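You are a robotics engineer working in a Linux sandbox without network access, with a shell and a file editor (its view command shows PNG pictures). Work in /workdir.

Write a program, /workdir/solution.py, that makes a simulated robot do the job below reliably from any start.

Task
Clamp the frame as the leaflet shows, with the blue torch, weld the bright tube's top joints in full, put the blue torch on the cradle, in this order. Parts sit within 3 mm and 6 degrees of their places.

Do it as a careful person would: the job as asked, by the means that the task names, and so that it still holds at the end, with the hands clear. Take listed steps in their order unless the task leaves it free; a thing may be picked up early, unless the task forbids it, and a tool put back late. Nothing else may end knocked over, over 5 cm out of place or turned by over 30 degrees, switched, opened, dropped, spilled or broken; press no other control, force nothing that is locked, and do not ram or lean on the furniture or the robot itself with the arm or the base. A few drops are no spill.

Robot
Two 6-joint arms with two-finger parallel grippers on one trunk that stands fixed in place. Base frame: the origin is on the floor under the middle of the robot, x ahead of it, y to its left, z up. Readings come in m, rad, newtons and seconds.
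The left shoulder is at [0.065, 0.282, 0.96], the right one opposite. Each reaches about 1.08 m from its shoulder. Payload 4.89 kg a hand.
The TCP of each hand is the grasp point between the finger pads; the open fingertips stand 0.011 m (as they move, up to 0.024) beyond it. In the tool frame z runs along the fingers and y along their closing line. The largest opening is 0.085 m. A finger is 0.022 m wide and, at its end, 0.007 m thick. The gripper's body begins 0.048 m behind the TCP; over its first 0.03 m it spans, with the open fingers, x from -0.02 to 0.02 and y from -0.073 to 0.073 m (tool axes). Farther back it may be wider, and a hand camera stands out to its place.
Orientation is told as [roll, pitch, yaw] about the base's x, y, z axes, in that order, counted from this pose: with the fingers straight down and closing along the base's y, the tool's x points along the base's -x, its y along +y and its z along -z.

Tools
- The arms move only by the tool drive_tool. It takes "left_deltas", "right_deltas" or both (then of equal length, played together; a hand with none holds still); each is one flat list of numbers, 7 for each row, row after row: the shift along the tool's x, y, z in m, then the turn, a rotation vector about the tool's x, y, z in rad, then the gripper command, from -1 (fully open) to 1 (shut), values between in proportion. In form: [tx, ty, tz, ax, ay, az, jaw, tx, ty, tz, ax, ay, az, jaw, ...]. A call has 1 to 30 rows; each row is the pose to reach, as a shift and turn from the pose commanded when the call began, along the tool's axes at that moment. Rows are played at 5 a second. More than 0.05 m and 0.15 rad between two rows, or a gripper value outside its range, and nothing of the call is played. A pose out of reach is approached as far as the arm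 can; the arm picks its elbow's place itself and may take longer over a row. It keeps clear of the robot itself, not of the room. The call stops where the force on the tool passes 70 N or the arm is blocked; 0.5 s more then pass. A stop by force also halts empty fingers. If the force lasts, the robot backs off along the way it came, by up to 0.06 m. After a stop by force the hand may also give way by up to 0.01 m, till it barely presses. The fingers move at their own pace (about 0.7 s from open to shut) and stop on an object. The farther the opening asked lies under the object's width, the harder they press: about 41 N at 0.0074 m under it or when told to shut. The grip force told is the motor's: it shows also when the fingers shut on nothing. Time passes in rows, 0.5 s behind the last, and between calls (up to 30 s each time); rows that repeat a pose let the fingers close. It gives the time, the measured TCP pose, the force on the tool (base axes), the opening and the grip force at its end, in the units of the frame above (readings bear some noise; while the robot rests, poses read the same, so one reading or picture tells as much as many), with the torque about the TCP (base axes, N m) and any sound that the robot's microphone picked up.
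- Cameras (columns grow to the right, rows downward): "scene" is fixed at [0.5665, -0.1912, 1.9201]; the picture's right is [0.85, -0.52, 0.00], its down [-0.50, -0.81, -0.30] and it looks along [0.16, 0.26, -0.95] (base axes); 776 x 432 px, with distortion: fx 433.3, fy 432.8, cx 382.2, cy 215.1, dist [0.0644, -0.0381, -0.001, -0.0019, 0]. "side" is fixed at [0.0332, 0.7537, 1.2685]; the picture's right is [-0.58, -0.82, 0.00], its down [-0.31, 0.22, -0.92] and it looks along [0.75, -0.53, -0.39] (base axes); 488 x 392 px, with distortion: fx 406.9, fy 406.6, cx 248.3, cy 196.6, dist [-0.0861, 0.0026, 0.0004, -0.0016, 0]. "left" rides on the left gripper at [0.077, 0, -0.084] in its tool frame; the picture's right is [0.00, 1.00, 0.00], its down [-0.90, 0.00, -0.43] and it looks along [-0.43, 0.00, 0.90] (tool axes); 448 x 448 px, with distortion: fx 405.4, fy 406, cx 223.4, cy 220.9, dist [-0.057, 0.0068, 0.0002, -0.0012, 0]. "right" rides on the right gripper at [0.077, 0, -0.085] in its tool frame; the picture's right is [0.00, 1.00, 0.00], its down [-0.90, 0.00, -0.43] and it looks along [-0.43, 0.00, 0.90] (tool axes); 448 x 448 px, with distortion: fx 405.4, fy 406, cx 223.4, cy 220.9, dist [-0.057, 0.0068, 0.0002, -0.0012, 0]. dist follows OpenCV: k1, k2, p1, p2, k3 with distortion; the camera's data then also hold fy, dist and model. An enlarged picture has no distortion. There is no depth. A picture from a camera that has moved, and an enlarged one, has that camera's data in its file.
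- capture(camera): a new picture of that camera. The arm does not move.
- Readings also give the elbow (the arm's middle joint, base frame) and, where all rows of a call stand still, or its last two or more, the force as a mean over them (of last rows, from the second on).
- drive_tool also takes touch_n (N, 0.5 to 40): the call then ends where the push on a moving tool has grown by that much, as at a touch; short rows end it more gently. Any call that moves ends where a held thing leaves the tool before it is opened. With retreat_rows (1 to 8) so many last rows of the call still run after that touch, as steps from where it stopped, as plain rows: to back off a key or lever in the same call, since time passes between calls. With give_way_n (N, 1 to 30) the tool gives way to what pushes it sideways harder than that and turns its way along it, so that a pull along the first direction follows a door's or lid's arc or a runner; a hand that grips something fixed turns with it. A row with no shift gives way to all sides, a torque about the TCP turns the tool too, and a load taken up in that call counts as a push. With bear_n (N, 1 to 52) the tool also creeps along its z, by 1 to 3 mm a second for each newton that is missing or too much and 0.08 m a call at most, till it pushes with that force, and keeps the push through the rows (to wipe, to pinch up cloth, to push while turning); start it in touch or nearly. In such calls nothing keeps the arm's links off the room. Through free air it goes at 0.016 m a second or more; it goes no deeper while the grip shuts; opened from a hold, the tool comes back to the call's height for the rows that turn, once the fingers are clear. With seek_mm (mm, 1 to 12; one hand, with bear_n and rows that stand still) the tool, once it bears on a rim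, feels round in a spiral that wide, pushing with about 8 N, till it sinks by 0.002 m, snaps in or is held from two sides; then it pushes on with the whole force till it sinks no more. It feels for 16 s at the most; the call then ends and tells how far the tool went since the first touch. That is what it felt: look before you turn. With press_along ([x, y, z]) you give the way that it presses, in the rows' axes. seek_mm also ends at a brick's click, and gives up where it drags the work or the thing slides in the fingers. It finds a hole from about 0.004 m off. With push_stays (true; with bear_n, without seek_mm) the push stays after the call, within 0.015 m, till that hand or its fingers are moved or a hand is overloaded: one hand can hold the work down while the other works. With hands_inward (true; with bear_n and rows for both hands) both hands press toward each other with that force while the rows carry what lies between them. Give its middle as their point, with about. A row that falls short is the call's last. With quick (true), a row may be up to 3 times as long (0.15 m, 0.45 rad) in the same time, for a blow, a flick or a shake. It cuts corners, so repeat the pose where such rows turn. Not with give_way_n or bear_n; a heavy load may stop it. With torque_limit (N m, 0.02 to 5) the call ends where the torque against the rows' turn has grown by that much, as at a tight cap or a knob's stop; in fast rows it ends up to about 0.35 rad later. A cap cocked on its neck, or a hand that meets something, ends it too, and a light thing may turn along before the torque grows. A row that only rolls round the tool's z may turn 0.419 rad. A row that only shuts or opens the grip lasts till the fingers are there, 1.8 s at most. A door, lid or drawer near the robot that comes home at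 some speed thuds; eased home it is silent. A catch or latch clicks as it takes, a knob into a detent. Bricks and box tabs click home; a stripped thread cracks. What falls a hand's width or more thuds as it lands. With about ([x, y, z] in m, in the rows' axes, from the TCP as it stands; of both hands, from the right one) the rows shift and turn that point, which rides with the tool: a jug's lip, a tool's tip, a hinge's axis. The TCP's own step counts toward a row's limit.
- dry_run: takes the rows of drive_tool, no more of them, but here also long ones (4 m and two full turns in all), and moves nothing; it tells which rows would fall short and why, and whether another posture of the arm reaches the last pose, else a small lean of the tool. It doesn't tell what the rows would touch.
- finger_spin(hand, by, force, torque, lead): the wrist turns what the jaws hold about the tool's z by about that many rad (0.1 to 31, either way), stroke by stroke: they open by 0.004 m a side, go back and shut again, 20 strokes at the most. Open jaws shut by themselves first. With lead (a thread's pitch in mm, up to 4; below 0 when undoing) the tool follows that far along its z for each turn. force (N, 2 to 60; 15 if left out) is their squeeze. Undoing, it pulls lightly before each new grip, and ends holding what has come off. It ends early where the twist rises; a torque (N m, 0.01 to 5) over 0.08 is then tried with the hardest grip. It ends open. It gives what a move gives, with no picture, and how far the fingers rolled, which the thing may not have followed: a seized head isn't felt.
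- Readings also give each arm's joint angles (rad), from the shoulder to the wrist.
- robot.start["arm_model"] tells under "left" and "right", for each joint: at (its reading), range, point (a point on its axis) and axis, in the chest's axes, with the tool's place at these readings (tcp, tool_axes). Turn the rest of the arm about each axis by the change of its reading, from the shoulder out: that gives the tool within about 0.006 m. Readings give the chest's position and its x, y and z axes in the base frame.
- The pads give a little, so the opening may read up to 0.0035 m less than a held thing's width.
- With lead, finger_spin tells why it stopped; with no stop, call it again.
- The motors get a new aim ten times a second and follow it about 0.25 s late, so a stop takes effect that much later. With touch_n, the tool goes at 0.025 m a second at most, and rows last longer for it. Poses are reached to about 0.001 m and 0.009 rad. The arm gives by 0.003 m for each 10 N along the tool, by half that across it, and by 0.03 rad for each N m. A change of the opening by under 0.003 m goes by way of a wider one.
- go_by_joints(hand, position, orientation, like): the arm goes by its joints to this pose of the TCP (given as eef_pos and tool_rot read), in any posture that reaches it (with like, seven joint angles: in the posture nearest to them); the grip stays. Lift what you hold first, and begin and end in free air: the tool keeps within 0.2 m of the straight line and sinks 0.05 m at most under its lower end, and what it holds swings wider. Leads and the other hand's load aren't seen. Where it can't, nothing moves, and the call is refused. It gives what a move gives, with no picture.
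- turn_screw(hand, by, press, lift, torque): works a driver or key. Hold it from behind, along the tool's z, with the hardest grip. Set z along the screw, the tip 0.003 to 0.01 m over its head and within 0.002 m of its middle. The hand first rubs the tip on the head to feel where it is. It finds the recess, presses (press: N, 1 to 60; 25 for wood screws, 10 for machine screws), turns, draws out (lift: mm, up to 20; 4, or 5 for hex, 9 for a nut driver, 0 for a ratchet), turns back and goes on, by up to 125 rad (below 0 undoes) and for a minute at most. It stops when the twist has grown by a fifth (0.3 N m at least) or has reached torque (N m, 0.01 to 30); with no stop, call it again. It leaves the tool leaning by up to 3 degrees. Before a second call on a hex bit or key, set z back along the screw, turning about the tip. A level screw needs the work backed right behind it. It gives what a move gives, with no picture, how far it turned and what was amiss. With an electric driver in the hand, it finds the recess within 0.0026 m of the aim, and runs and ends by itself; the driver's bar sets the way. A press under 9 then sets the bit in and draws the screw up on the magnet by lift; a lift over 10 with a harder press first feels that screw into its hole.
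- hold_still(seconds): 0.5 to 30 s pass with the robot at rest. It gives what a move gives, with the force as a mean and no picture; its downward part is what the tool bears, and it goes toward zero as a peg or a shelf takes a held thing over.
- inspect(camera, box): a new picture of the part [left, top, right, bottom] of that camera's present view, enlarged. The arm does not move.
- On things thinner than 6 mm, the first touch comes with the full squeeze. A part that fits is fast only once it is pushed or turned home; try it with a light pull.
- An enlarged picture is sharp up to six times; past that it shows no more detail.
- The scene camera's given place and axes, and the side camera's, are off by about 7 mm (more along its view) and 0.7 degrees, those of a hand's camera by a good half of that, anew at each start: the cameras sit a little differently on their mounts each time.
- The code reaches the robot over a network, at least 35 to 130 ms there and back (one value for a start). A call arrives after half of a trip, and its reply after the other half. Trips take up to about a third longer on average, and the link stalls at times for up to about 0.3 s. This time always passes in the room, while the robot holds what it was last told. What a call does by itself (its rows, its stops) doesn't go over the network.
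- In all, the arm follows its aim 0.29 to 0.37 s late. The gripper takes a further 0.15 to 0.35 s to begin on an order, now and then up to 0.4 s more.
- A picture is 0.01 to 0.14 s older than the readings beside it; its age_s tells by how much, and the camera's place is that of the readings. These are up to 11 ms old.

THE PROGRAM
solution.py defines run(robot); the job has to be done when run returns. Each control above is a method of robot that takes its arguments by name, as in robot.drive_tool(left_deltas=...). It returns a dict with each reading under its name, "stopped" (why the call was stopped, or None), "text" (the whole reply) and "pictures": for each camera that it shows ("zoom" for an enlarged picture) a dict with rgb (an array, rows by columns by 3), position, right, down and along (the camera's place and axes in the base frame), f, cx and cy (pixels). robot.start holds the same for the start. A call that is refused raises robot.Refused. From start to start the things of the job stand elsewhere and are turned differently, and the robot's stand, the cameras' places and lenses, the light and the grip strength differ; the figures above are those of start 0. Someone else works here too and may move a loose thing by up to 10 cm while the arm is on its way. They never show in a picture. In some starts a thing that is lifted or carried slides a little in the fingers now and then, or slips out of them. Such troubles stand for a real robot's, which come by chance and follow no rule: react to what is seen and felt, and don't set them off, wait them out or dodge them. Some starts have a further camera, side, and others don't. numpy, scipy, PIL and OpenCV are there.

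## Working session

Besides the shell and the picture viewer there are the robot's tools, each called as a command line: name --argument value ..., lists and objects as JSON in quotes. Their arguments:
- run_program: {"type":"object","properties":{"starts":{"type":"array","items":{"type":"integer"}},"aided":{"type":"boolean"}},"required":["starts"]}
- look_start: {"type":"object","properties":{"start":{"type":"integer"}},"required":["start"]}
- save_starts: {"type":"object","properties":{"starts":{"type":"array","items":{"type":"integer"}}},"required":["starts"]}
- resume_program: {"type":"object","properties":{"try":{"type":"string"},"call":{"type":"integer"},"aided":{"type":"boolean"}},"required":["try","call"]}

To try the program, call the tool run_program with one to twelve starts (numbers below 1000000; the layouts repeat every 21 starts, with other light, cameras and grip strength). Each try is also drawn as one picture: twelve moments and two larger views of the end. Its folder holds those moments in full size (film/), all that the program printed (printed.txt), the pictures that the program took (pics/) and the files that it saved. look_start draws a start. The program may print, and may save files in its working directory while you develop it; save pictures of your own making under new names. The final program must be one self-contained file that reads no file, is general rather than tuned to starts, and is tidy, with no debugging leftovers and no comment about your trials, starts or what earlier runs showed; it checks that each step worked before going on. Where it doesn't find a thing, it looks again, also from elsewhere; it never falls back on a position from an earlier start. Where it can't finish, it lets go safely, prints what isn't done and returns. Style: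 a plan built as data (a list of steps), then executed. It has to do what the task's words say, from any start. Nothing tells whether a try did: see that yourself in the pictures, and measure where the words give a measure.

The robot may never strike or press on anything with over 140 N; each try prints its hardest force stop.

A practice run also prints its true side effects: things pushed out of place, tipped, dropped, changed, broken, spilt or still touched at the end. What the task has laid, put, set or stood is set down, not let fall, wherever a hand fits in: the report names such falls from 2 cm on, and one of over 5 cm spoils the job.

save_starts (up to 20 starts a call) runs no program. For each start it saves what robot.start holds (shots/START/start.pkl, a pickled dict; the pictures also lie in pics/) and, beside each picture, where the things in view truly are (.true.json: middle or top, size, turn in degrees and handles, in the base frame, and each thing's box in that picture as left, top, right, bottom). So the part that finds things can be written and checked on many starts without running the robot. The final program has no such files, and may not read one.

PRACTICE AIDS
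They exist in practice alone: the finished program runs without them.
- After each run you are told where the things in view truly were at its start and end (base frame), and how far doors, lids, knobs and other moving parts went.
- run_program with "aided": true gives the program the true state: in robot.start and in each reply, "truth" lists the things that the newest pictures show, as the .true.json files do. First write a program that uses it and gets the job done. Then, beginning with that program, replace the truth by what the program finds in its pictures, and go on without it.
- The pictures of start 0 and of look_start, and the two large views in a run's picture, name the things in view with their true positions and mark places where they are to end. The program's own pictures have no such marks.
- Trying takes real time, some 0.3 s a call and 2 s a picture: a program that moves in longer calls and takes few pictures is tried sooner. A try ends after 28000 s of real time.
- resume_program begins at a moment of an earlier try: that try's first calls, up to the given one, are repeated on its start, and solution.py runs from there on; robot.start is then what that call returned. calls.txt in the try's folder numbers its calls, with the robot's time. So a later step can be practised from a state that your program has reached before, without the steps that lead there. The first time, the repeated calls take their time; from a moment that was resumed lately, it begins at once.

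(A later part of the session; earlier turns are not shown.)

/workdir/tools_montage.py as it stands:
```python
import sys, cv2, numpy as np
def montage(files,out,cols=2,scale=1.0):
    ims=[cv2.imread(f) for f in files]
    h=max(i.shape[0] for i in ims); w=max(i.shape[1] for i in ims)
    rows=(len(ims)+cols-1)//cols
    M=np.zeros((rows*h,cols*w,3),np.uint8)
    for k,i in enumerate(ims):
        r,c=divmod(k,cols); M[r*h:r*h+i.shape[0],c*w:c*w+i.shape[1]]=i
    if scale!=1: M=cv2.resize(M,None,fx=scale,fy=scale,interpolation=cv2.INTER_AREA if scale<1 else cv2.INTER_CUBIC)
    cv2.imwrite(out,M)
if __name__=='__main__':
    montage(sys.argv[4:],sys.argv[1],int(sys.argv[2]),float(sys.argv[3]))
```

```bash
cd /workdir; cat > dev/lib0.py <<'E'
import numpy as np, cv2, pickle
from scipy.spatial.transform import Rotation as Rot
R0=np.diag([-1.,1.,-1.])
def rpy2R(r): return Rot.from_euler('xyz',r).as_matrix()@R0
def R2rpy(R): return Rot.from_matrix(R@R0).as_euler('xyz')
def RR(roll=0,pitch=0,yaw=0): return rpy2R(np.radians([roll,pitch,yaw]))
def rot(ax,deg): return Rot.from_euler(ax,deg,degrees=True).as_matrix()
def jawfor(w): return float(np.clip(1-2*w/0.085,-1,1))
class Bot:
    def __init__(s,robot):
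        s.r=robot; s.last=robot.start; s.log=[]
        s.jaw={h:(1. if robot.start[h+'_grip_force']>5 else jawfor(robot.start[h+'_opening'])) for h in('left','right')}
        s.aim={h:s.pose(h) for h in s.jaw}
    def pose(s,h): return np.array(s.last[h+'_eef_pos']),rpy2R(s.last[h+'_tool_rot'])
    def upd(s,r):
        if 'left_eef_pos' in r: s.last=r
        return r
    def show(s,h,tag=''):
        l=s.last; print(tag,'t',l['t'],h,l[h+'_eef_pos'],np.round(np.degrees(l[h+'_tool_rot']),2).tolist(),'F',l[h+'_ft_force'],'T',l[h+'_wrist_torque'],'op',l[h+'_opening'],l[h+'_grip_force'],'stop',l['stopped'],[x for x in l['text'].split('\n') if not x.startswith(('left_','right_','t:','chest')) and 'joints allow' not in x])
    def path(s,h,poses,jaw=None,**kw):
        if jaw is not None: s.jaw[h]=jaw
        for i in range(0,len(poses),30):
            p0,Ra=s.aim[h]; part=poses[i:i+30]
            rows=[[*(Ra.T@(p-p0)),*Rot.from_matrix(Ra.T@R).as_rotvec(),s.jaw[h]] for p,R in part]
            r=s.upd(s.r.drive_tool(**{h+'_deltas':[float(x) for row in rows for x in row]},**kw))
            s.aim[h]=part[-1]
            if r['stopped'] or 'out of reach' in r['text'] or 'bear_n' in kw or 'give_way_n' in kw:
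                s.aim[h]=s.pose(h)
            if r['stopped']: break
        return r
    def move(s,h,p=None,R=None,jaw=None,step=0.04,astep=0.12,extra=0,**kw):
        p0,Ra=s.aim[h]
        p=p0 if p is None else np.array(p,float); R=Ra if R is None else R
        a=Rot.from_matrix(Ra.T@R).as_rotvec()
        n=int(max(1,np.ceil(np.linalg.norm(p-p0)/step),np.ceil(np.linalg.norm(a)/astep)))
        poses=[(p0+(p-p0)*k/n,Ra@Rot.from_rotvec(a*k/n).as_matrix()) for k in range(1,n+1)]
        return s.path(h,poses+[poses[-1]]*extra,jaw,**kw)
    def rel(s,h,d,**kw): return s.move(h,s.aim[h][0]+np.array(d),**kw)
    def grip(s,h,jaw):
        s.jaw[h]=jaw
        return s.upd(s.r.drive_tool(**{h+'_deltas':[0,0,0,0,0,0,float(jaw)]*2}))
    def look(s,h,target,dist,R):
        cam=np.array([0.077,0,-0.084]); ax=np.array([-0.43,0,0.9026])
        return s.move(h,np.array(target)-R@(cam+dist*ax),R)
    def campose(s,cam):
        if cam in('left','right'):
            p,R=s.pose(cam); C=R@np.array([[0,-0.9026,-0.4305],[1,0,0],[0,-0.4305,0.9026]])
            c=s.r.start['pictures'].get(cam) or dict(f=405.4,cx=223.4,cy=220.9,rgb=np.zeros((448,448)))
            return dict(c,position=p+R@[0.077,0,-0.084],right=C[:,0],down=C[:,1],along=C[:,2])
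        if cam not in s.r.start['pictures']: s.r.start['pictures'][cam]=s.r.capture(camera=cam)['pictures'][cam]
        return s.r.start['pictures'][cam]
    def zoom(s,cam,target,size,tag=''):
        c=s.campose(cam)
        d=np.array(target)-c['position']; z=d@c['along']
        u=c['cx']+c['f']*(d@c['right'])/z; v=c['cy']+c['f']*(d@c['down'])/z; w=c['f']*size/z/2
        H,W=c['rgb'].shape[:2]
        r=s.r.inspect(camera=cam,box=[int(max(0,u-w)),int(max(0,v-w)),int(min(W,u+w)),int(min(H,v+w))])
        s.log.append((cam,tag,r['pictures']['zoom'],{k:v for k,v in s.last.items() if k!='pictures'},r.get('truth')))
        return r
    def full(s,cam,tag=''):
        H,W=s.campose(cam)['rgb'].shape[:2]
        r=s.r.inspect(camera=cam,box=[0,0,W,H])
        s.log.append((cam,tag,r['pictures']['zoom'],{k:v for k,v in s.last.items() if k!='pictures'},r.get('truth')))
        return r
    def save(s): pickle.dump(s.log,open('log.pkl','wb'))
E
cat > dev/e4.py <<'E'
def run(robot):
    b=Bot(robot); L='left'; Rr='right'
    b.move(L,[0.676,0.232,0.85],RR(0,0,90),jaw=jawfor(0.05)); b.show(L)
    b.move(L,[0.676,0.232,0.775]); b.show(L); b.full(L,'pre')
    b.grip(L,1); b.show(L); b.full(L,'held')
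    b.rel(L,[0,0,0.02],step=0.005); b.show(L)
    b.move(L,[0.72,0.12,1.0]); b.show(L); b.full(L,'held'); b.zoom(L,b.pose(L)[0],0.07,'held')
    # right camera looks horizontally along +y
    for k,R in enumerate([RR(0,0,90),RR(0,0,0),RR(0,0,-90),RR(-60,0,0),RR(-70,0,0)@rot('z',90)]):
        b.move(L,[0.72,0.12,1.0],R); b.show(L)
        Rl=rot('z',90)@RR(0,-64.5,0)
        if k==0:
            b.move(Rr,None,Rl); b.look(Rr,[0.72,0.12,1.04],0.38,Rl); b.show(Rr)
        b.full(Rr,'hand'); b.zoom(Rr,[0.72,0.12,1.05],0.2,'hand'); b.zoom(Rr,[0.72,0.12,0.995],0.08,'nest')
    b.save()
E
cat dev/lib0.py dev/e4.py > solution.py
```

```text
(no output)
```

run_program --starts '[9]' --aided true

```text
start 9: the program ran to its end; ended at 32 s after 31 calls; force stops 0; side effects: h nest0 is still touched; picture: runs/006_start9/film.png
truly, at the start (base frame, m): yellow nest middle [0.676, 0.232, 0.757], turned 0.0 degrees; yellow nest middle [0.676, 0.142, 0.757], turned 0.0 degrees; yellow nest middle [0.656, -0.232, 0.756], turned -108.0 degrees; yellow nest middle [0.835, -0.19, 0.756], turned 104.0 degrees; dark beam middle [0.905, 0.372, 0.752], turned -156.0 degrees; dark beam middle [0.762, 0.513, 0.752], turned 97.0 degrees; bright tube middle [0.72, 0.337, 0.752], turned -159.0 degrees; blue torch middle [0.925, -0.259, 0.806], turned -90.0 degrees; cradle top [0.925, -0.27, 0.813], turned -90.0 degrees; left fixture clamp arm middle [0.817, 0.218, 0.861], turned to 80.0 degrees (shut -2.0, open 82.0); left fixture clamp lever middle [0.817, 0.313, 0.833], turned to 60.0 degrees (shut 0.0, open 60.0); right fixture clamp arm middle [0.817, -0.018, 0.861], turned to 80.0 degrees (shut -2.0, open 82.0); right fixture clamp lever middle [0.817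, -0.113, 0.833], turned to 60.0 degrees (shut 0.0, open 60.0)
truly, at the end (base frame, m): yellow nest middle [0.721, 0.103, 0.994], turned -180.0 degrees; yellow nest middle [0.676, 0.142, 0.757], turned 0.0 degrees; yellow nest middle [0.656, -0.232, 0.756], turned -108.0 degrees; yellow nest middle [0.835, -0.19, 0.756], turned 104.0 degrees; dark beam middle [0.905, 0.372, 0.752], turned -156.0 degrees; dark beam middle [0.762, 0.513, 0.752], turned 97.0 degrees; bright tube middle [0.72, 0.337, 0.752], turned -159.0 degrees; blue torch middle [0.925, -0.259, 0.806], turned -90.0 degrees; cradle top [0.925, -0.27, 0.813], turned -90.0 degrees; left fixture clamp arm middle [0.817, 0.218, 0.861], turned to 80.0 degrees (shut -2.0, open 82.0); right fixture clamp arm middle [0.817, -0.018, 0.861], turned to 80.0 degrees (shut -2.0, open 82.0); right fixture clamp lever middle [0.817, -0.113, 0.833], turned to 60.0 degrees (shut 0.0, open 60.0); left fixture clamp lever middle [0.817, 0.313, 0.833], turned to 60.0 degrees (shut 0.0, open 60.0); blue torch trigger middle [0.925, -0.24, 0.853], slid to -0.0 (shut 0.0, open 0.005)
truly, parts that move: left fixture clamp arm turns from -2 (shut) to 82 (open) degrees: 80 at the start, 80 to 80 on the way, 80 at the end; left fixture clamp lever turns from 0 (shut) to 60 (open) degrees: 60 at the start, 60 to 60 on the way, 60 at the end; right fixture clamp arm turns from -2 (shut) to 82 (open) degrees: 80 at the start, 80 to 80 on the way, 80 at the end; right fixture clamp lever turns from 0 (shut) to 60 (open) degrees: 60 at the start, 60 to 60 on the way, 60 at the end; blue torch trigger slides from 0 (shut) to 5 (open) mm: -0 at the start, -0 to -0 on the way, -0 at the end
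 t 3.5 left [0.6762, 0.2324, 0.85] [0.29, 0.0, 89.9] F [0.3, 0.5, -0.3] T [0.02, -0.01, 0.0] op 0.0502 0.0 stop None []
 t 4.5 left [0.6761, 0.2322, 0.7752] [0.17, -0.11, 89.84] F [-0.3, -0.5, 0.4] T [-0.01, 0.01, -0.01] op 0.0502 0.1 stop None []
 t 6.2 left [0.676, 0.2322, 0.7761] [-0.11, -0.06, 89.9] F [-0.6, 0.9, 3.5] T [0.02, 0.01, 0.01] op 0.0362 43.2 stop None []
 t 7.9 left [0.6757, 0.2325, 0.7949] [-0.11, -0.06, 89.9] F [-0.3, -1.0, -1.1] T [0.0, 0.01, 0.0] op 0.0362 42.9 stop None []
 t 9.8 left [0.7195, 0.1199, 0.999] [0.0, -0.06, 89.9] F [0.5, -0.5, -1.3] T [0.01, 0.02, 0.02] op 0.0362 42.8 stop None []
 t 10.8 left [0.7195, 0.12, 0.9994] [-0.11, -0.06, 89.9] F [-0.1, 1.0, -0.7] T [0.01, -0.02, 0.02] op 0.0362 42.8 stop None []
 t 16.9 right [0.7198, -0.151, 1.0729] [0.11, -64.57, 89.9] F [0.6, -0.6, -0.6] T [0.04, 0.0, 0.0] op 0.0852 0.1 stop None []
 t 20.6 left [0.72, 0.1203, 1.0001] [-0.23, 0.0, -0.11] F [0.2, 0.7, -1.3] T [0.01, 0.0, 0.01] op 0.0362 42.3 stop None []
 t 24.2 left [0.7204, 0.1204, 1.0003] [0.0, -0.06, -89.9] F [0.2, 0.2, -1.2] T [0.02, -0.02, -0.01] op 0.0362 43.3 stop None []
 t 28.3 left [0.7194, 0.1201, 0.9999] [-59.99, 0.11, -0.29] F [-0.2, -0.1, -1.7] T [-0.03, -0.02, -0.02] op 0.0362 42.8 stop None []
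 t 31.9 left [0.7207, 0.1204, 1.0005] [-0.52, -70.07, -89.5] F [0.7, -0.3, -1.1] T [0.02, -0.02, 0.02] op 0.0362 42.6 stop None []
```

```bash
cd /workdir; D=$(ls -d runs/* | tail -1); echo $D; cut -c1-330 $D/printed.txt;  F=($(ls $D/pics/*zoom.png)); python3 tools_montage.py m1.png 4 1 ${F[@]:0:4} ${F[5]} ${F[6]} ${F[8]} ${F[9]} ${F[11]} ${F[12]} ${F[15]} ${F[18]} ${F[4]} ${F[7]} ${F[14]} ${F[17]}
```

```text
runs/006_start9
 t 3.5 left [0.6762, 0.2324, 0.85] [0.29, 0.0, 89.9] F [0.3, 0.5, -0.3] T [0.02, -0.01, 0.0] op 0.0502 0.0 stop None []
 t 4.5 left [0.6761, 0.2322, 0.7752] [0.17, -0.11, 89.84] F [-0.3, -0.5, 0.4] T [-0.01, 0.01, -0.01] op 0.0502 0.1 stop None []
 t 6.2 left [0.676, 0.2322, 0.7761] [-0.11, -0.06, 89.9] F [-0.6, 0.9, 3.5] T [0.02, 0.01, 0.01] op 0.0362 43.2 stop None []
 t 7.9 left [0.6757, 0.2325, 0.7949] [-0.11, -0.06, 89.9] F [-0.3, -1.0, -1.1] T [0.0, 0.01, 0.0] op 0.0362 42.9 stop None []
 t 9.8 left [0.7195, 0.1199, 0.999] [0.0, -0.06, 89.9] F [0.5, -0.5, -1.3] T [0.01, 0.02, 0.02] op 0.0362 42.8 stop None []
 t 10.8 left [0.7195, 0.12, 0.9994] [-0.11, -0.06, 89.9] F [-0.1, 1.0, -0.7] T [0.01, -0.02, 0.02] op 0.0362 42.8 stop None []
 t 16.9 right [0.7198, -0.151, 1.0729] [0.11, -64.57, 89.9] F [0.6, -0.6, -0.6] T [0.04, 0.0, 0.0] op 0.0852 0.1 stop None []
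 t 20.6 left [0.72, 0.1203, 1.0001] [-0.23, 0.0, -0.11] F [0.2, 0.7, -1.3] T [0.01, 0.0, 0.01] op 0.0362 42.3 stop None []
 t 24.2 left [0.7204, 0.1204, 1.0003] [0.0, -0.06, -89.9] F [0.2, 0.2, -1.2] T [0.02, -0.02, -0.01] op 0.0362 43.3 stop None []
 t 28.3 left [0.7194, 0.1201, 0.9999] [-59.99, 0.11, -0.29] F [-0.2, -0.1, -1.7] T [-0.03, -0.02, -0.02] op 0.0362 42.8 stop None []
 t 31.9 left [0.7207, 0.1204, 1.0005] [-0.52, -70.07, -89.5] F [0.7, -0.3, -1.1] T [0.02, -0.02, 0.02] op 0.0362 42.6 stop None []
```

View /workdir/m1.png

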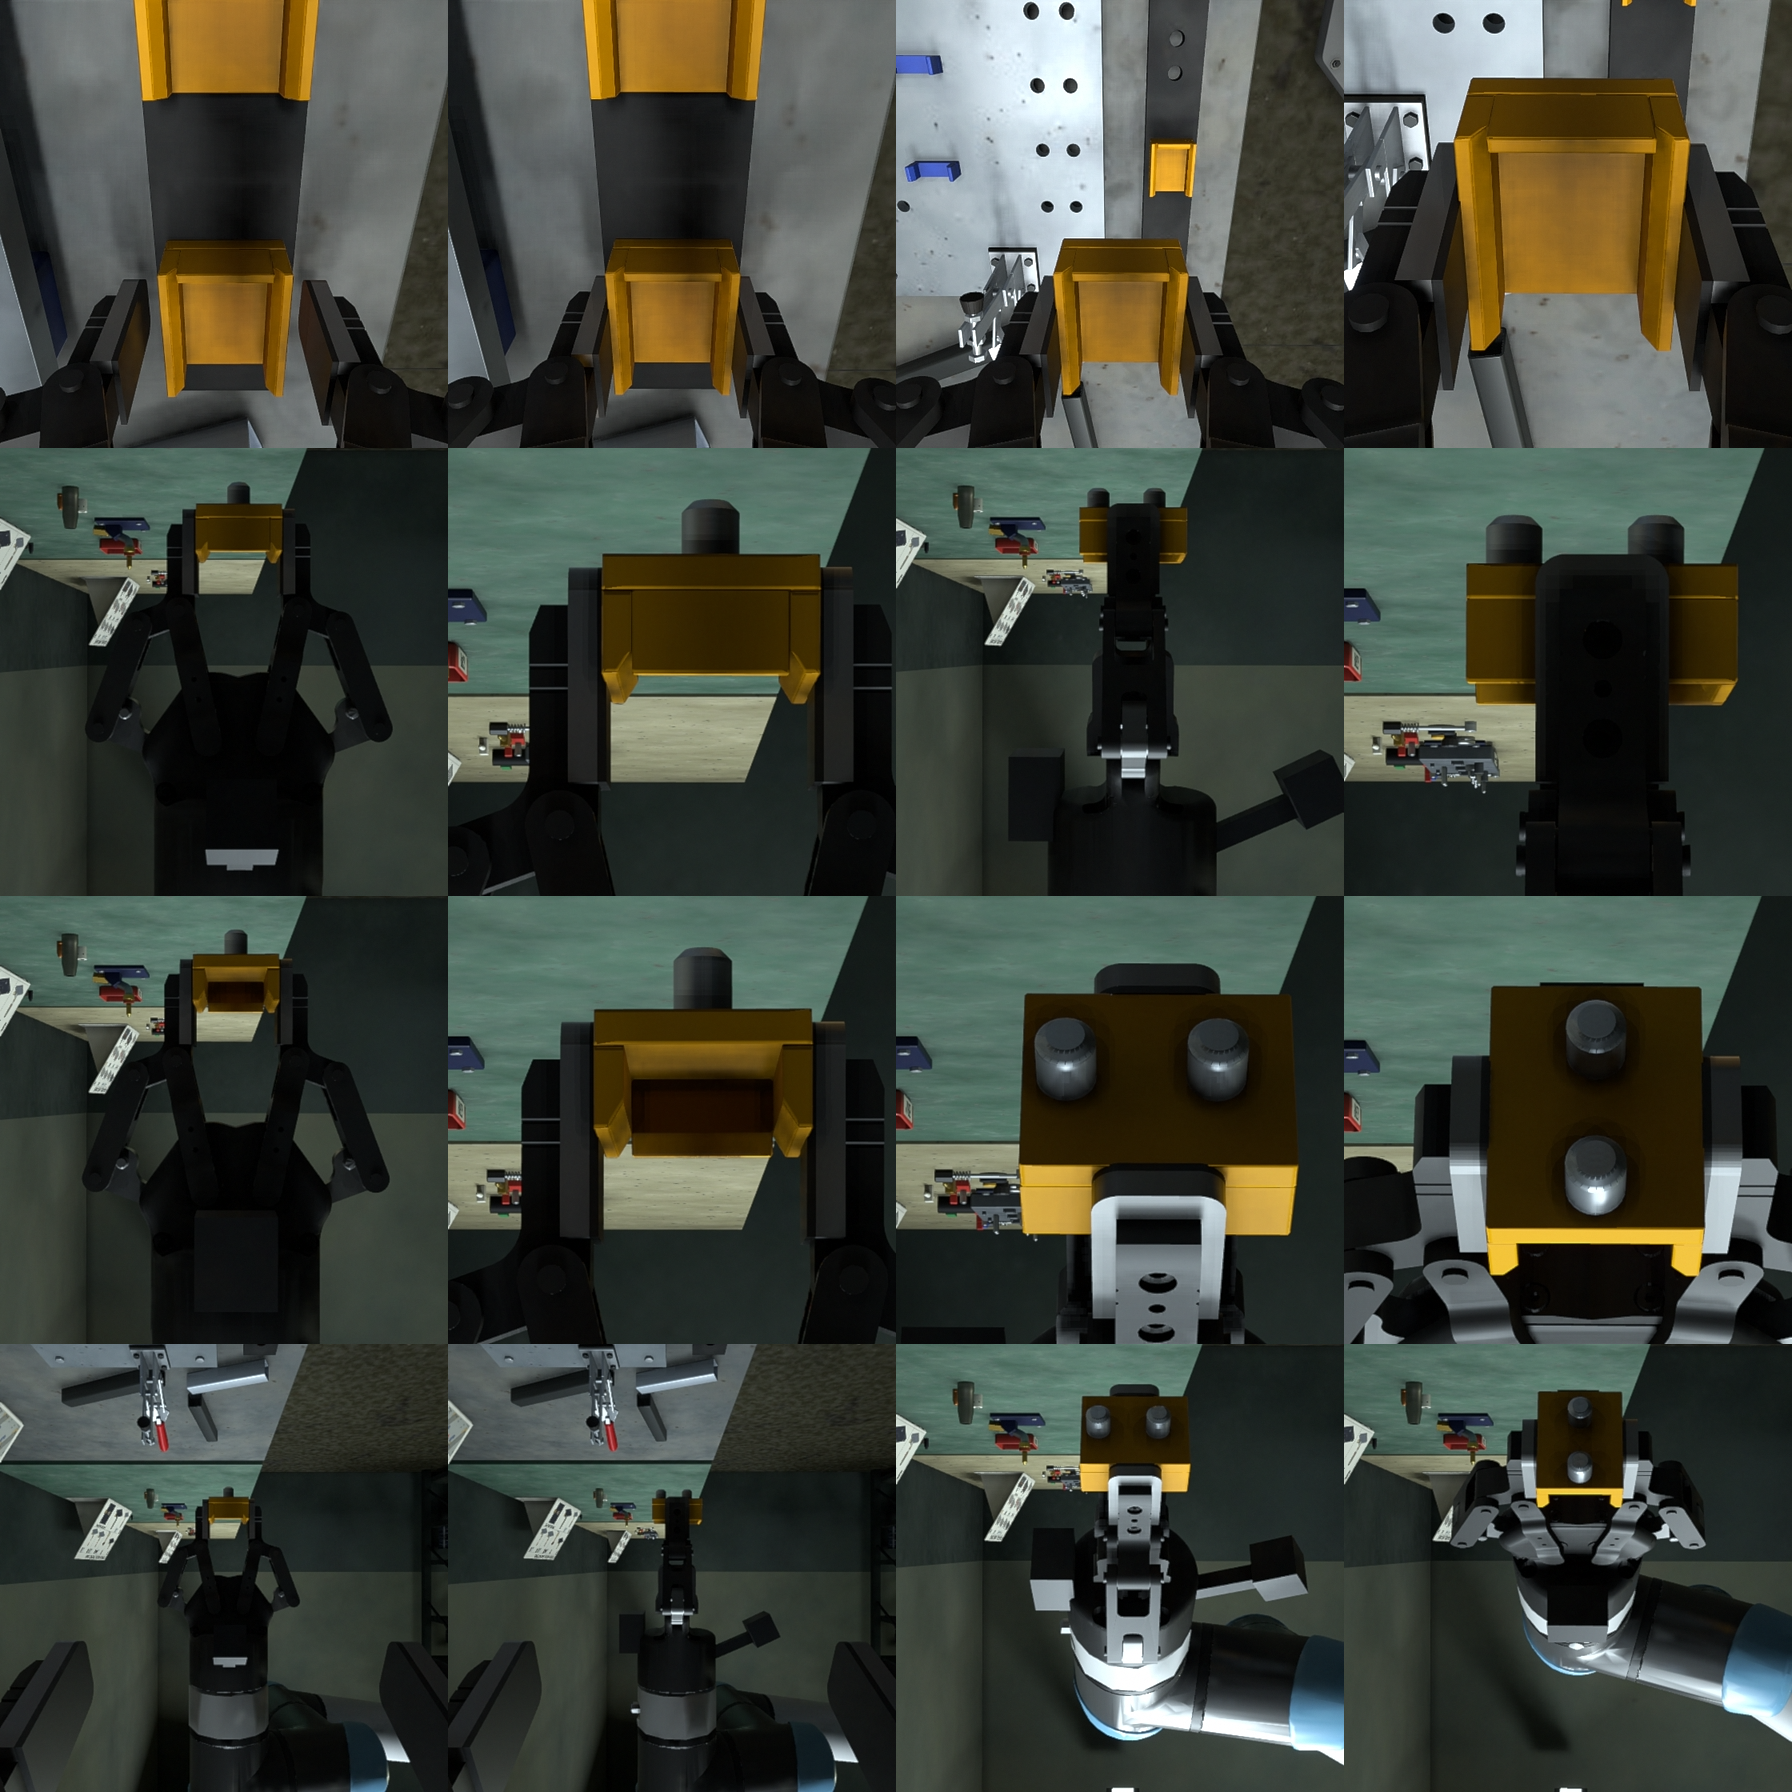

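```bash
cd /workdir; cat > dev/meas.py <<'E'
import pickle,numpy as np,sys,json
sys.path.insert(0,'dev')
from lib0 import *
np.set_printoptions(precision=4,suppress=True,linewidth=200)
HE={9:{'left':np.array([-0.0008,-0.0023,-0.0023,0.0033,-0.0013,-0.002]),'right':np.array([-0.0038,-0.0003,0.0052,0.006,-0.0050,0.0005])}}
class V:
    def __init__(s,c,he=None):
        s.rgb=c['rgb']; R=Rot.from_matrix(np.c_[c['right'],c['down'],c['along']]).as_matrix(); p=np.array(c['position'])
        if he is not None: p=p+R@he[:3]; R=R@Rot.from_rotvec(he[3:]).as_matrix()
        s.R,s.p,s.f,s.c=R,p,c['f'],np.array([c['cx'],c['cy']])-0.5
    def proj(s,P):
        q=(np.asarray(P)-s.p)@s.R; return s.f*q[...,:2]/q[...,2:]+s.c
    def ray(s,uv):
        return s.R@np.r_[(np.array(uv)-s.c)/s.f,1]
def rectify(v,o,ex,ey,xr,yr,ppm,grid=10,gamma=1.0):
    "xr,yr in mm; image x = ex, image y (down) = ey"
    xs=np.arange(xr[0],xr[1],1/ppm); ys=np.arange(yr[0],yr[1],1/ppm)
    P=np.array(o)+xs[None,:,None]*1e-3*np.array(ex)+ys[:,None,None]*1e-3*np.array(ey)
    uv=v.proj(P).astype(np.float32)
    im=cv2.remap(v.rgb[...,::-1].copy(),uv[...,0],uv[...,1],cv2.INTER_CUBIC)
    im=(255*(im/255.)**gamma).astype(np.uint8)
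    ov=im.copy()
    for x in range(int(np.ceil(xr[0]/grid))*grid,int(xr[1]),grid):
        u=int(round((x-xr[0])*ppm)); cv2.line(ov,(u,0),(u,im.shape[0]),(0,255,255) if x==0 else (0,255,0),1)
    for y in range(int(np.ceil(yr[0]/grid))*grid,int(yr[1]),grid):
        u=int(round((y-yr[0])*ppm)); cv2.line(ov,(0,u),(im.shape[1],u),(0,255,255) if y==0 else (0,255,0),1)
    im=cv2.addWeighted(im,0.7,ov,0.3,0)
    st=grid*max(1,int(np.ceil(34/(grid*ppm))))
    for x in range(int(np.ceil(xr[0]/st))*st,int(xr[1]),st): cv2.putText(im,str(x),(int((x-xr[0])*ppm)+1,11),0,0.38,(255,255,255),1)
    for y in range(int(np.ceil(yr[0]/st))*st,int(yr[1]),st): cv2.putText(im,str(y),(1,int((y-yr[0])*ppm)-2),0,0.38,(255,255,255),1)
    return im
def hcat(ims):
    h=max(i.shape[0] for i in ims); return np.hstack([np.pad(i,((0,h-i.shape[0]),(0,4),(0,0))) for i in ims])
def vcat(ims):
    w=max(i.shape[1] for i in ims); return np.vstack([np.pad(i,((0,4),(0,w-i.shape[1]),(0,0))) for i in ims])
def loadpic(path):
    c=json.load(open(path[:-4]+'.json')); c['rgb']=cv2.imread(path)[...,::-1].copy(); return c
E
cat > dev/a4.py <<'E'
from meas import *
log=pickle.load(open('runs/006_start9/log.pkl','rb'))
def tv(i):
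    cam,tag,c,l,tr=log[i]; return V(c,HE[9][cam]),np.array(l['left_eef_pos']),rpy2R(l['left_tool_rot'])
ims=[]
v,p,R=tv(5); ims.append(rectify(v,p,R[:,1],-R[:,2],(-100,100),(-30,130),4.3,gamma=0.45))
v,p,R=tv(8); ims.append(rectify(v,p,R[:,0],-R[:,2],(-90,120),(-30,130),4.3,gamma=0.45))
im2=[]
v,p,R=tv(7); im2.append(rectify(v,p,R[:,0],-R[:,2],(-140,140),(60,260),3,gamma=0.5))
v,p,R=tv(4); im2.append(rectify(v,p,R[:,1],-R[:,2],(-140,140),(60,260),3,gamma=0.5))
cv2.imwrite('m1.png',vcat([hcat(ims),hcat(im2)]))
ims=[]
v,p,R=tv(6); ims.append(rectify(v,p+[0,-0.023,0],[1,0,0],[0,0,-1],(-25,25),(-10,40),16,grid=5,gamma=0.5))
v,p,R=tv(12); ims.append(rectify(v,p+[0,-0.023,0],[1,0,0],[0,0,-1],(-25,25),(-10,40),16,grid=5,gamma=0.5))
im2=[]
v,p,R=tv(9); im2.append(rectify(v,p+[0,-0.018,0],[1,0,0],[0,0,-1],(-27,27),(-10,40),15,grid=5,gamma=0.5))
v,p,R=tv(9); im2.append(rectify(v,p+[0,0,0],[1,0,0],[0,0,-1],(-27,27),(-10,40),15,grid=5,gamma=0.5))
cv2.imwrite('m2.png',vcat([hcat(ims),hcat(im2)]))
E
PYTHONPATH=dev python3 dev/a4.py
```

```text
Traceback (most recent call last):
  File "/workdir/dev/a4.py", line 1, in <module>
    from meas import *
  File "/workdir/dev/meas.py", line 3, in <module>
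    from lib0 import *
  File "/workdir/dev/lib0.py", line 1, in <module>
    import numpy as np, cv2, pickle
ModuleNotFoundError: No module named 'cv2'
```

View /workdir/m1.png

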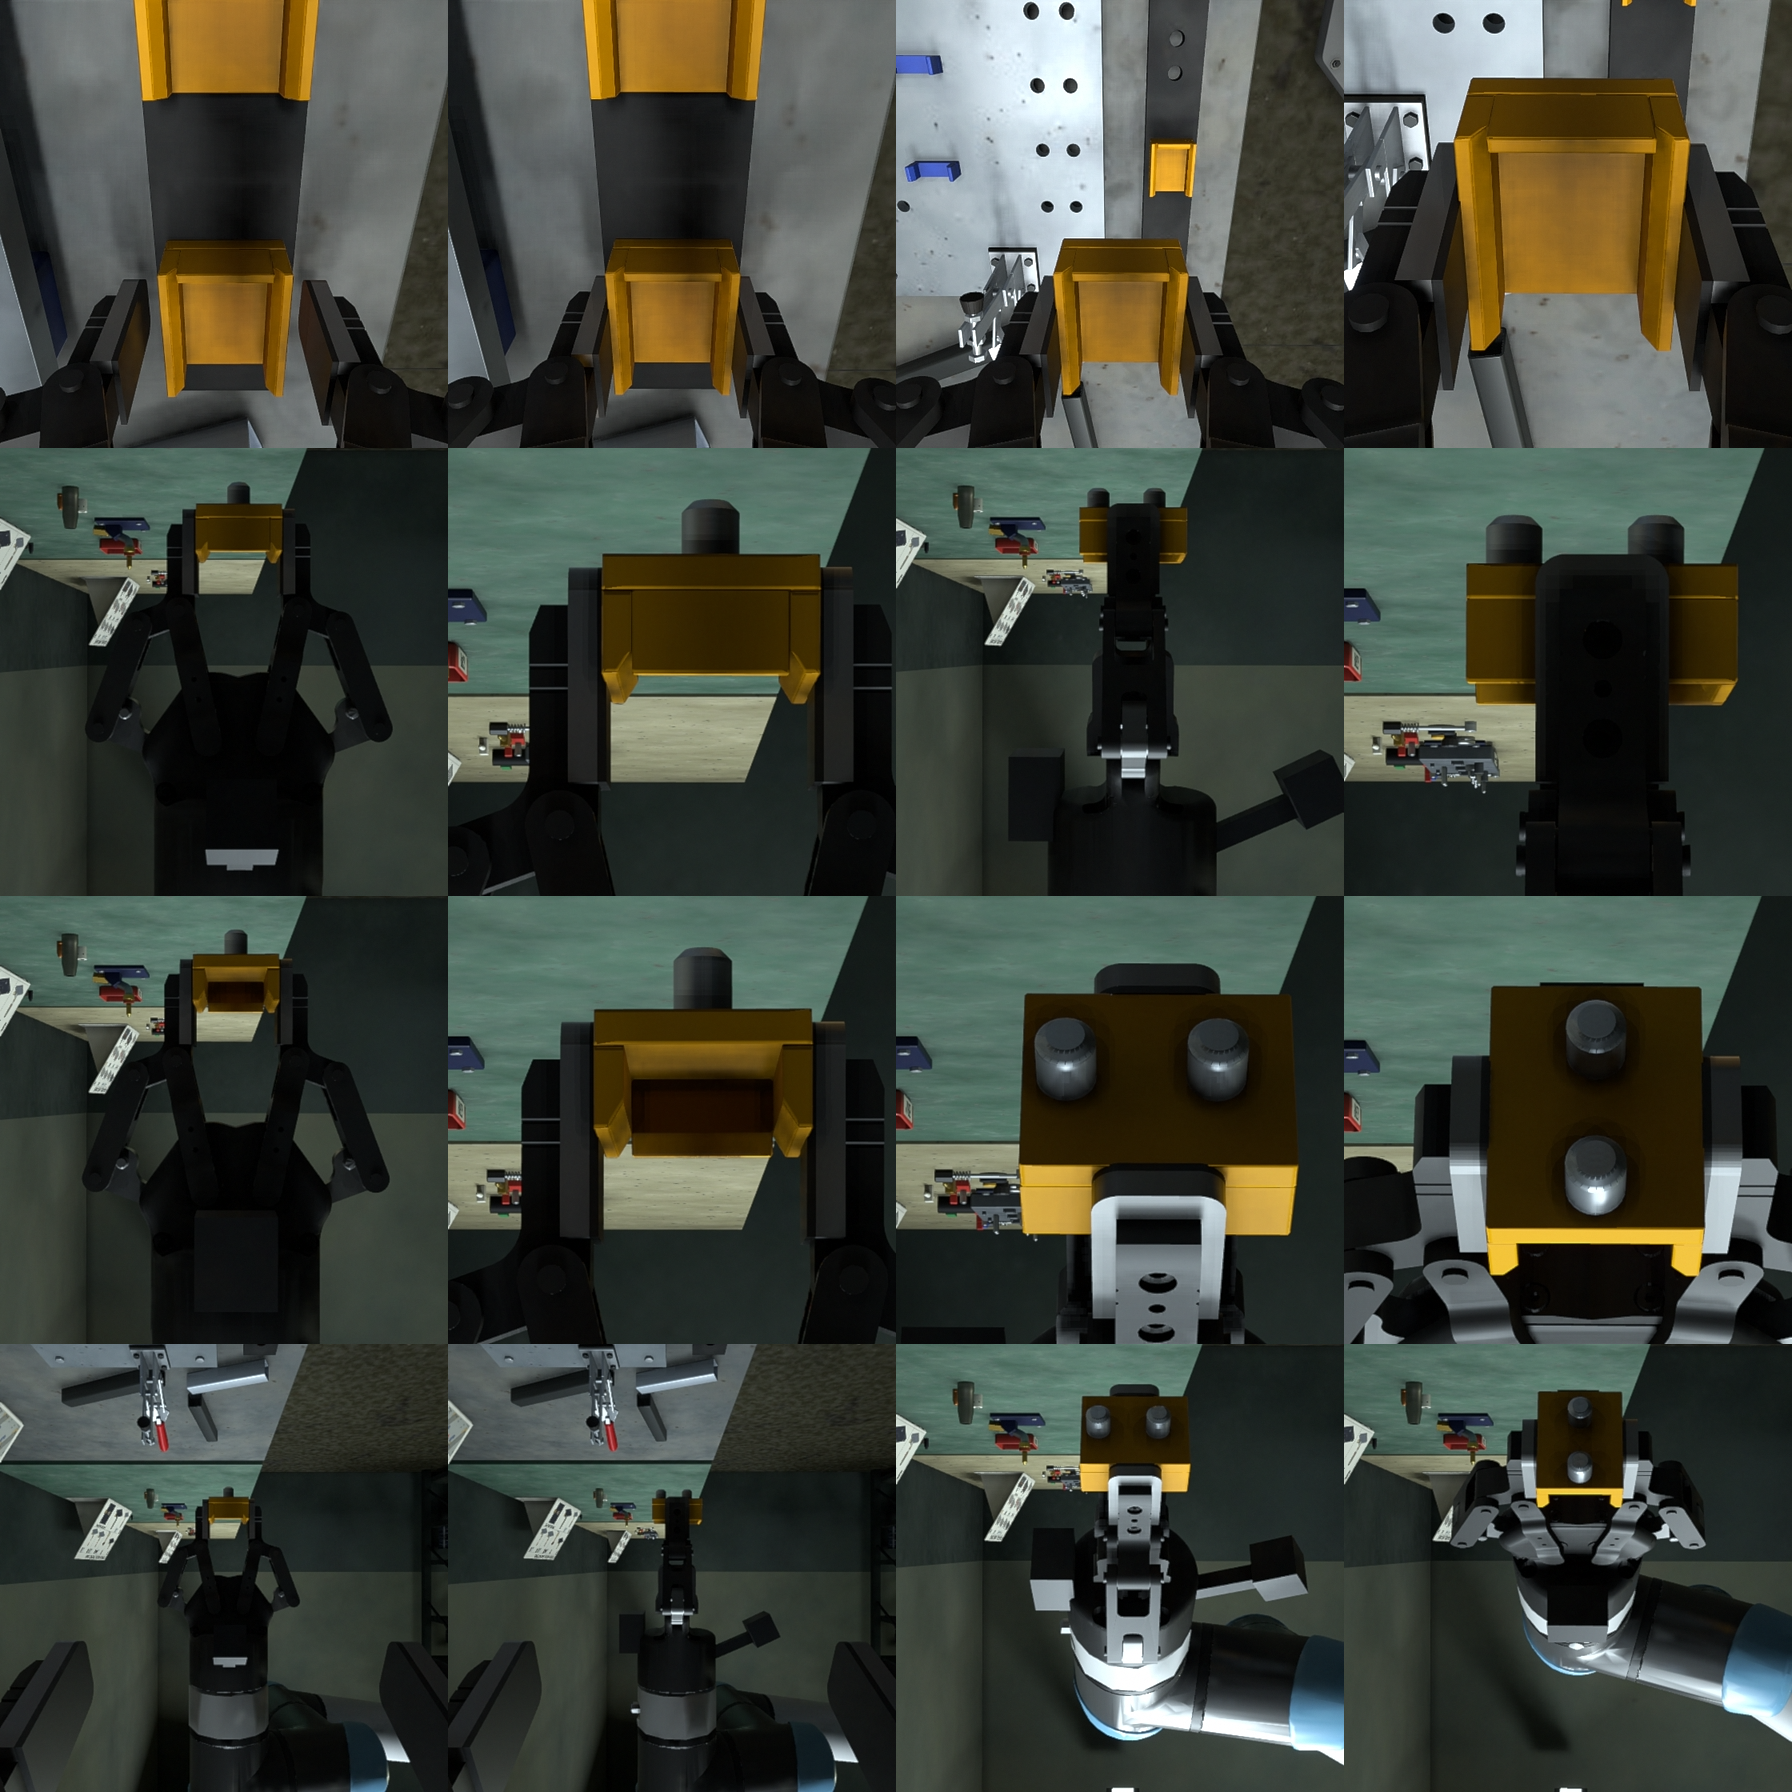

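View /workdir/m2.png

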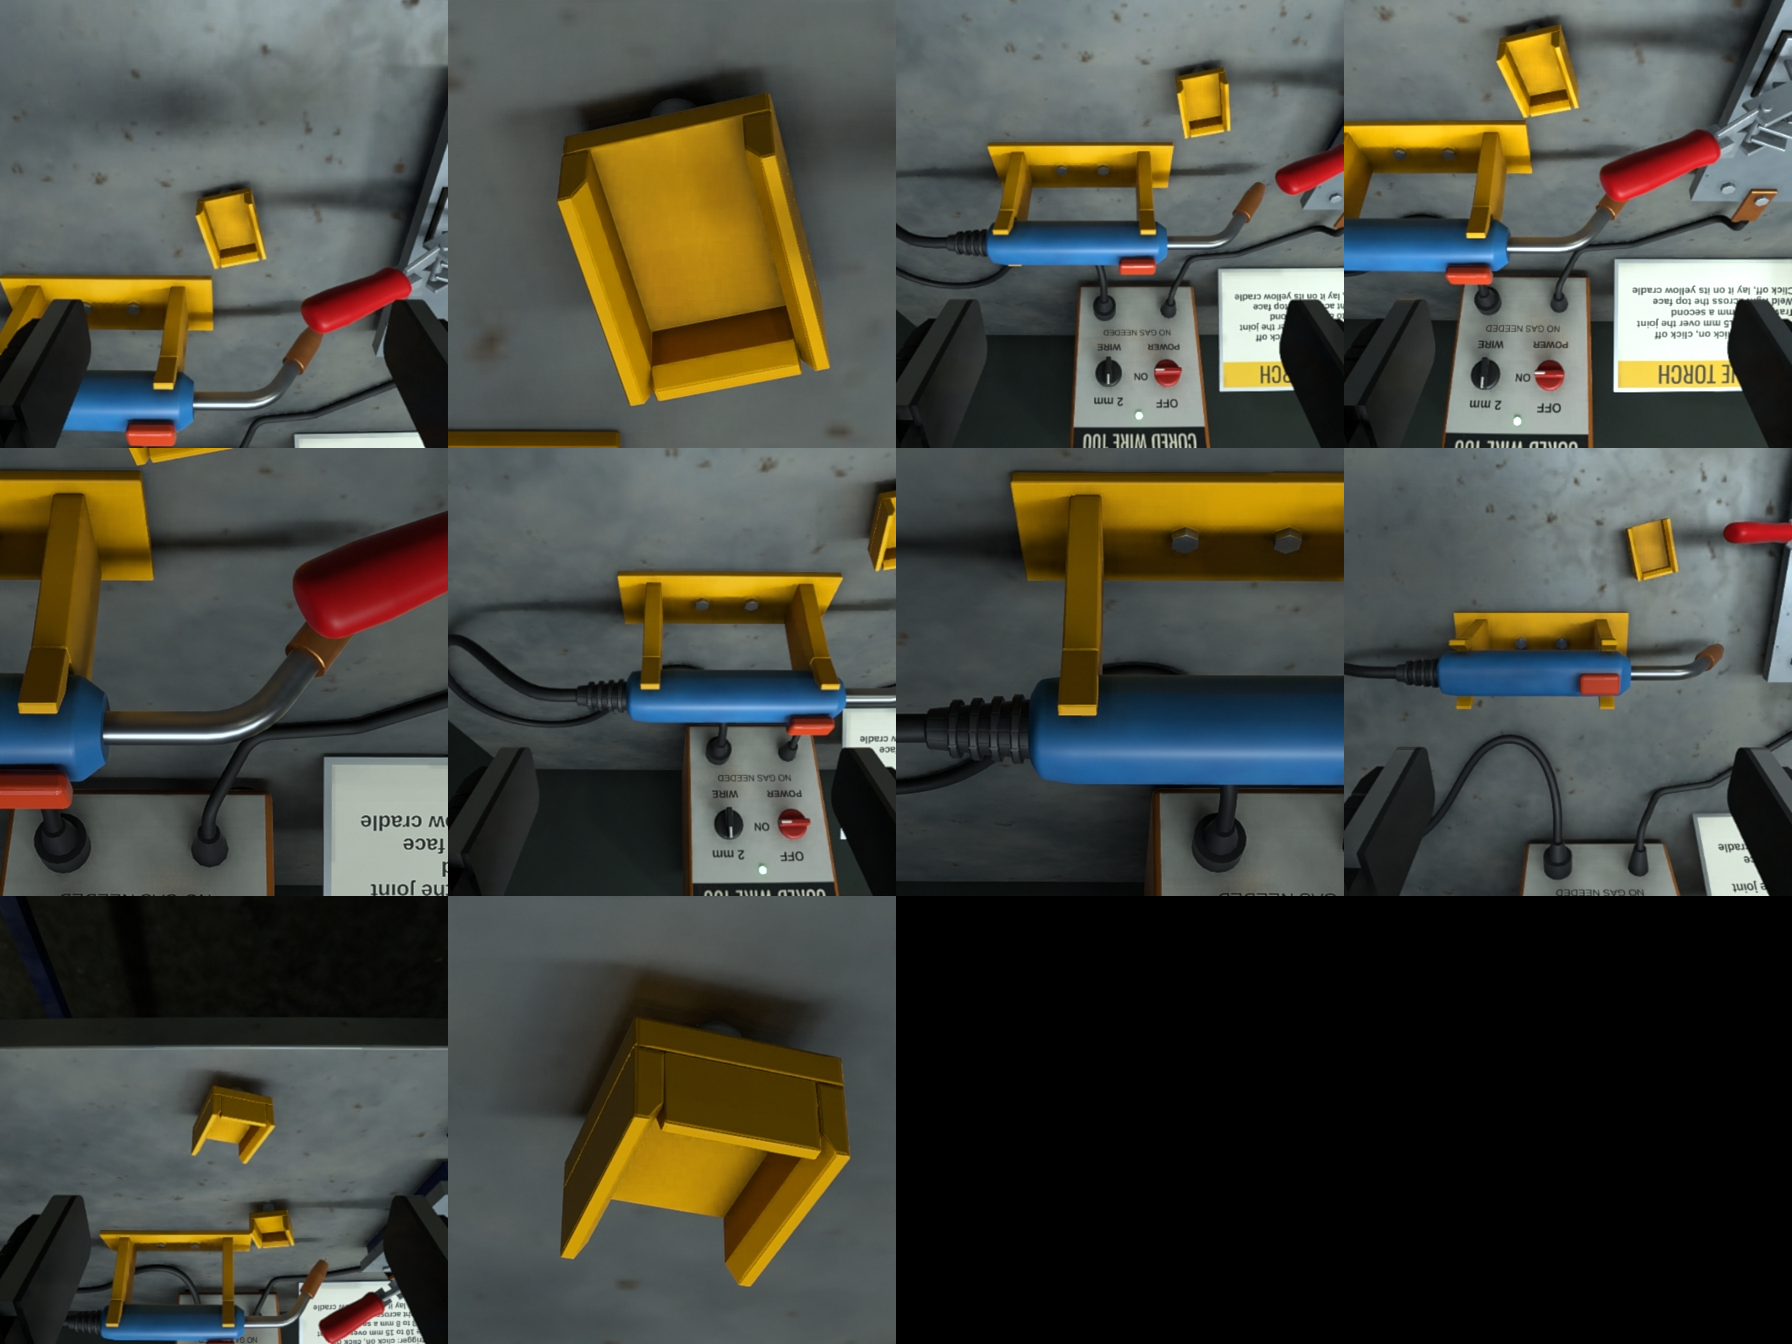

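```bash
cd /workdir; rm m1.png m2.png; python3 dev/a4.py; python3 -c "import numpy,scipy,cv2,sys;print(sys.version,numpy.__version__,scipy.__version__,cv2.__version__)"
```

```text
3.13.15 (main, Aug  5 2026, 12:25:43) [GCC 15.3.0] 2.3.5 1.16.1 4.12.0
```

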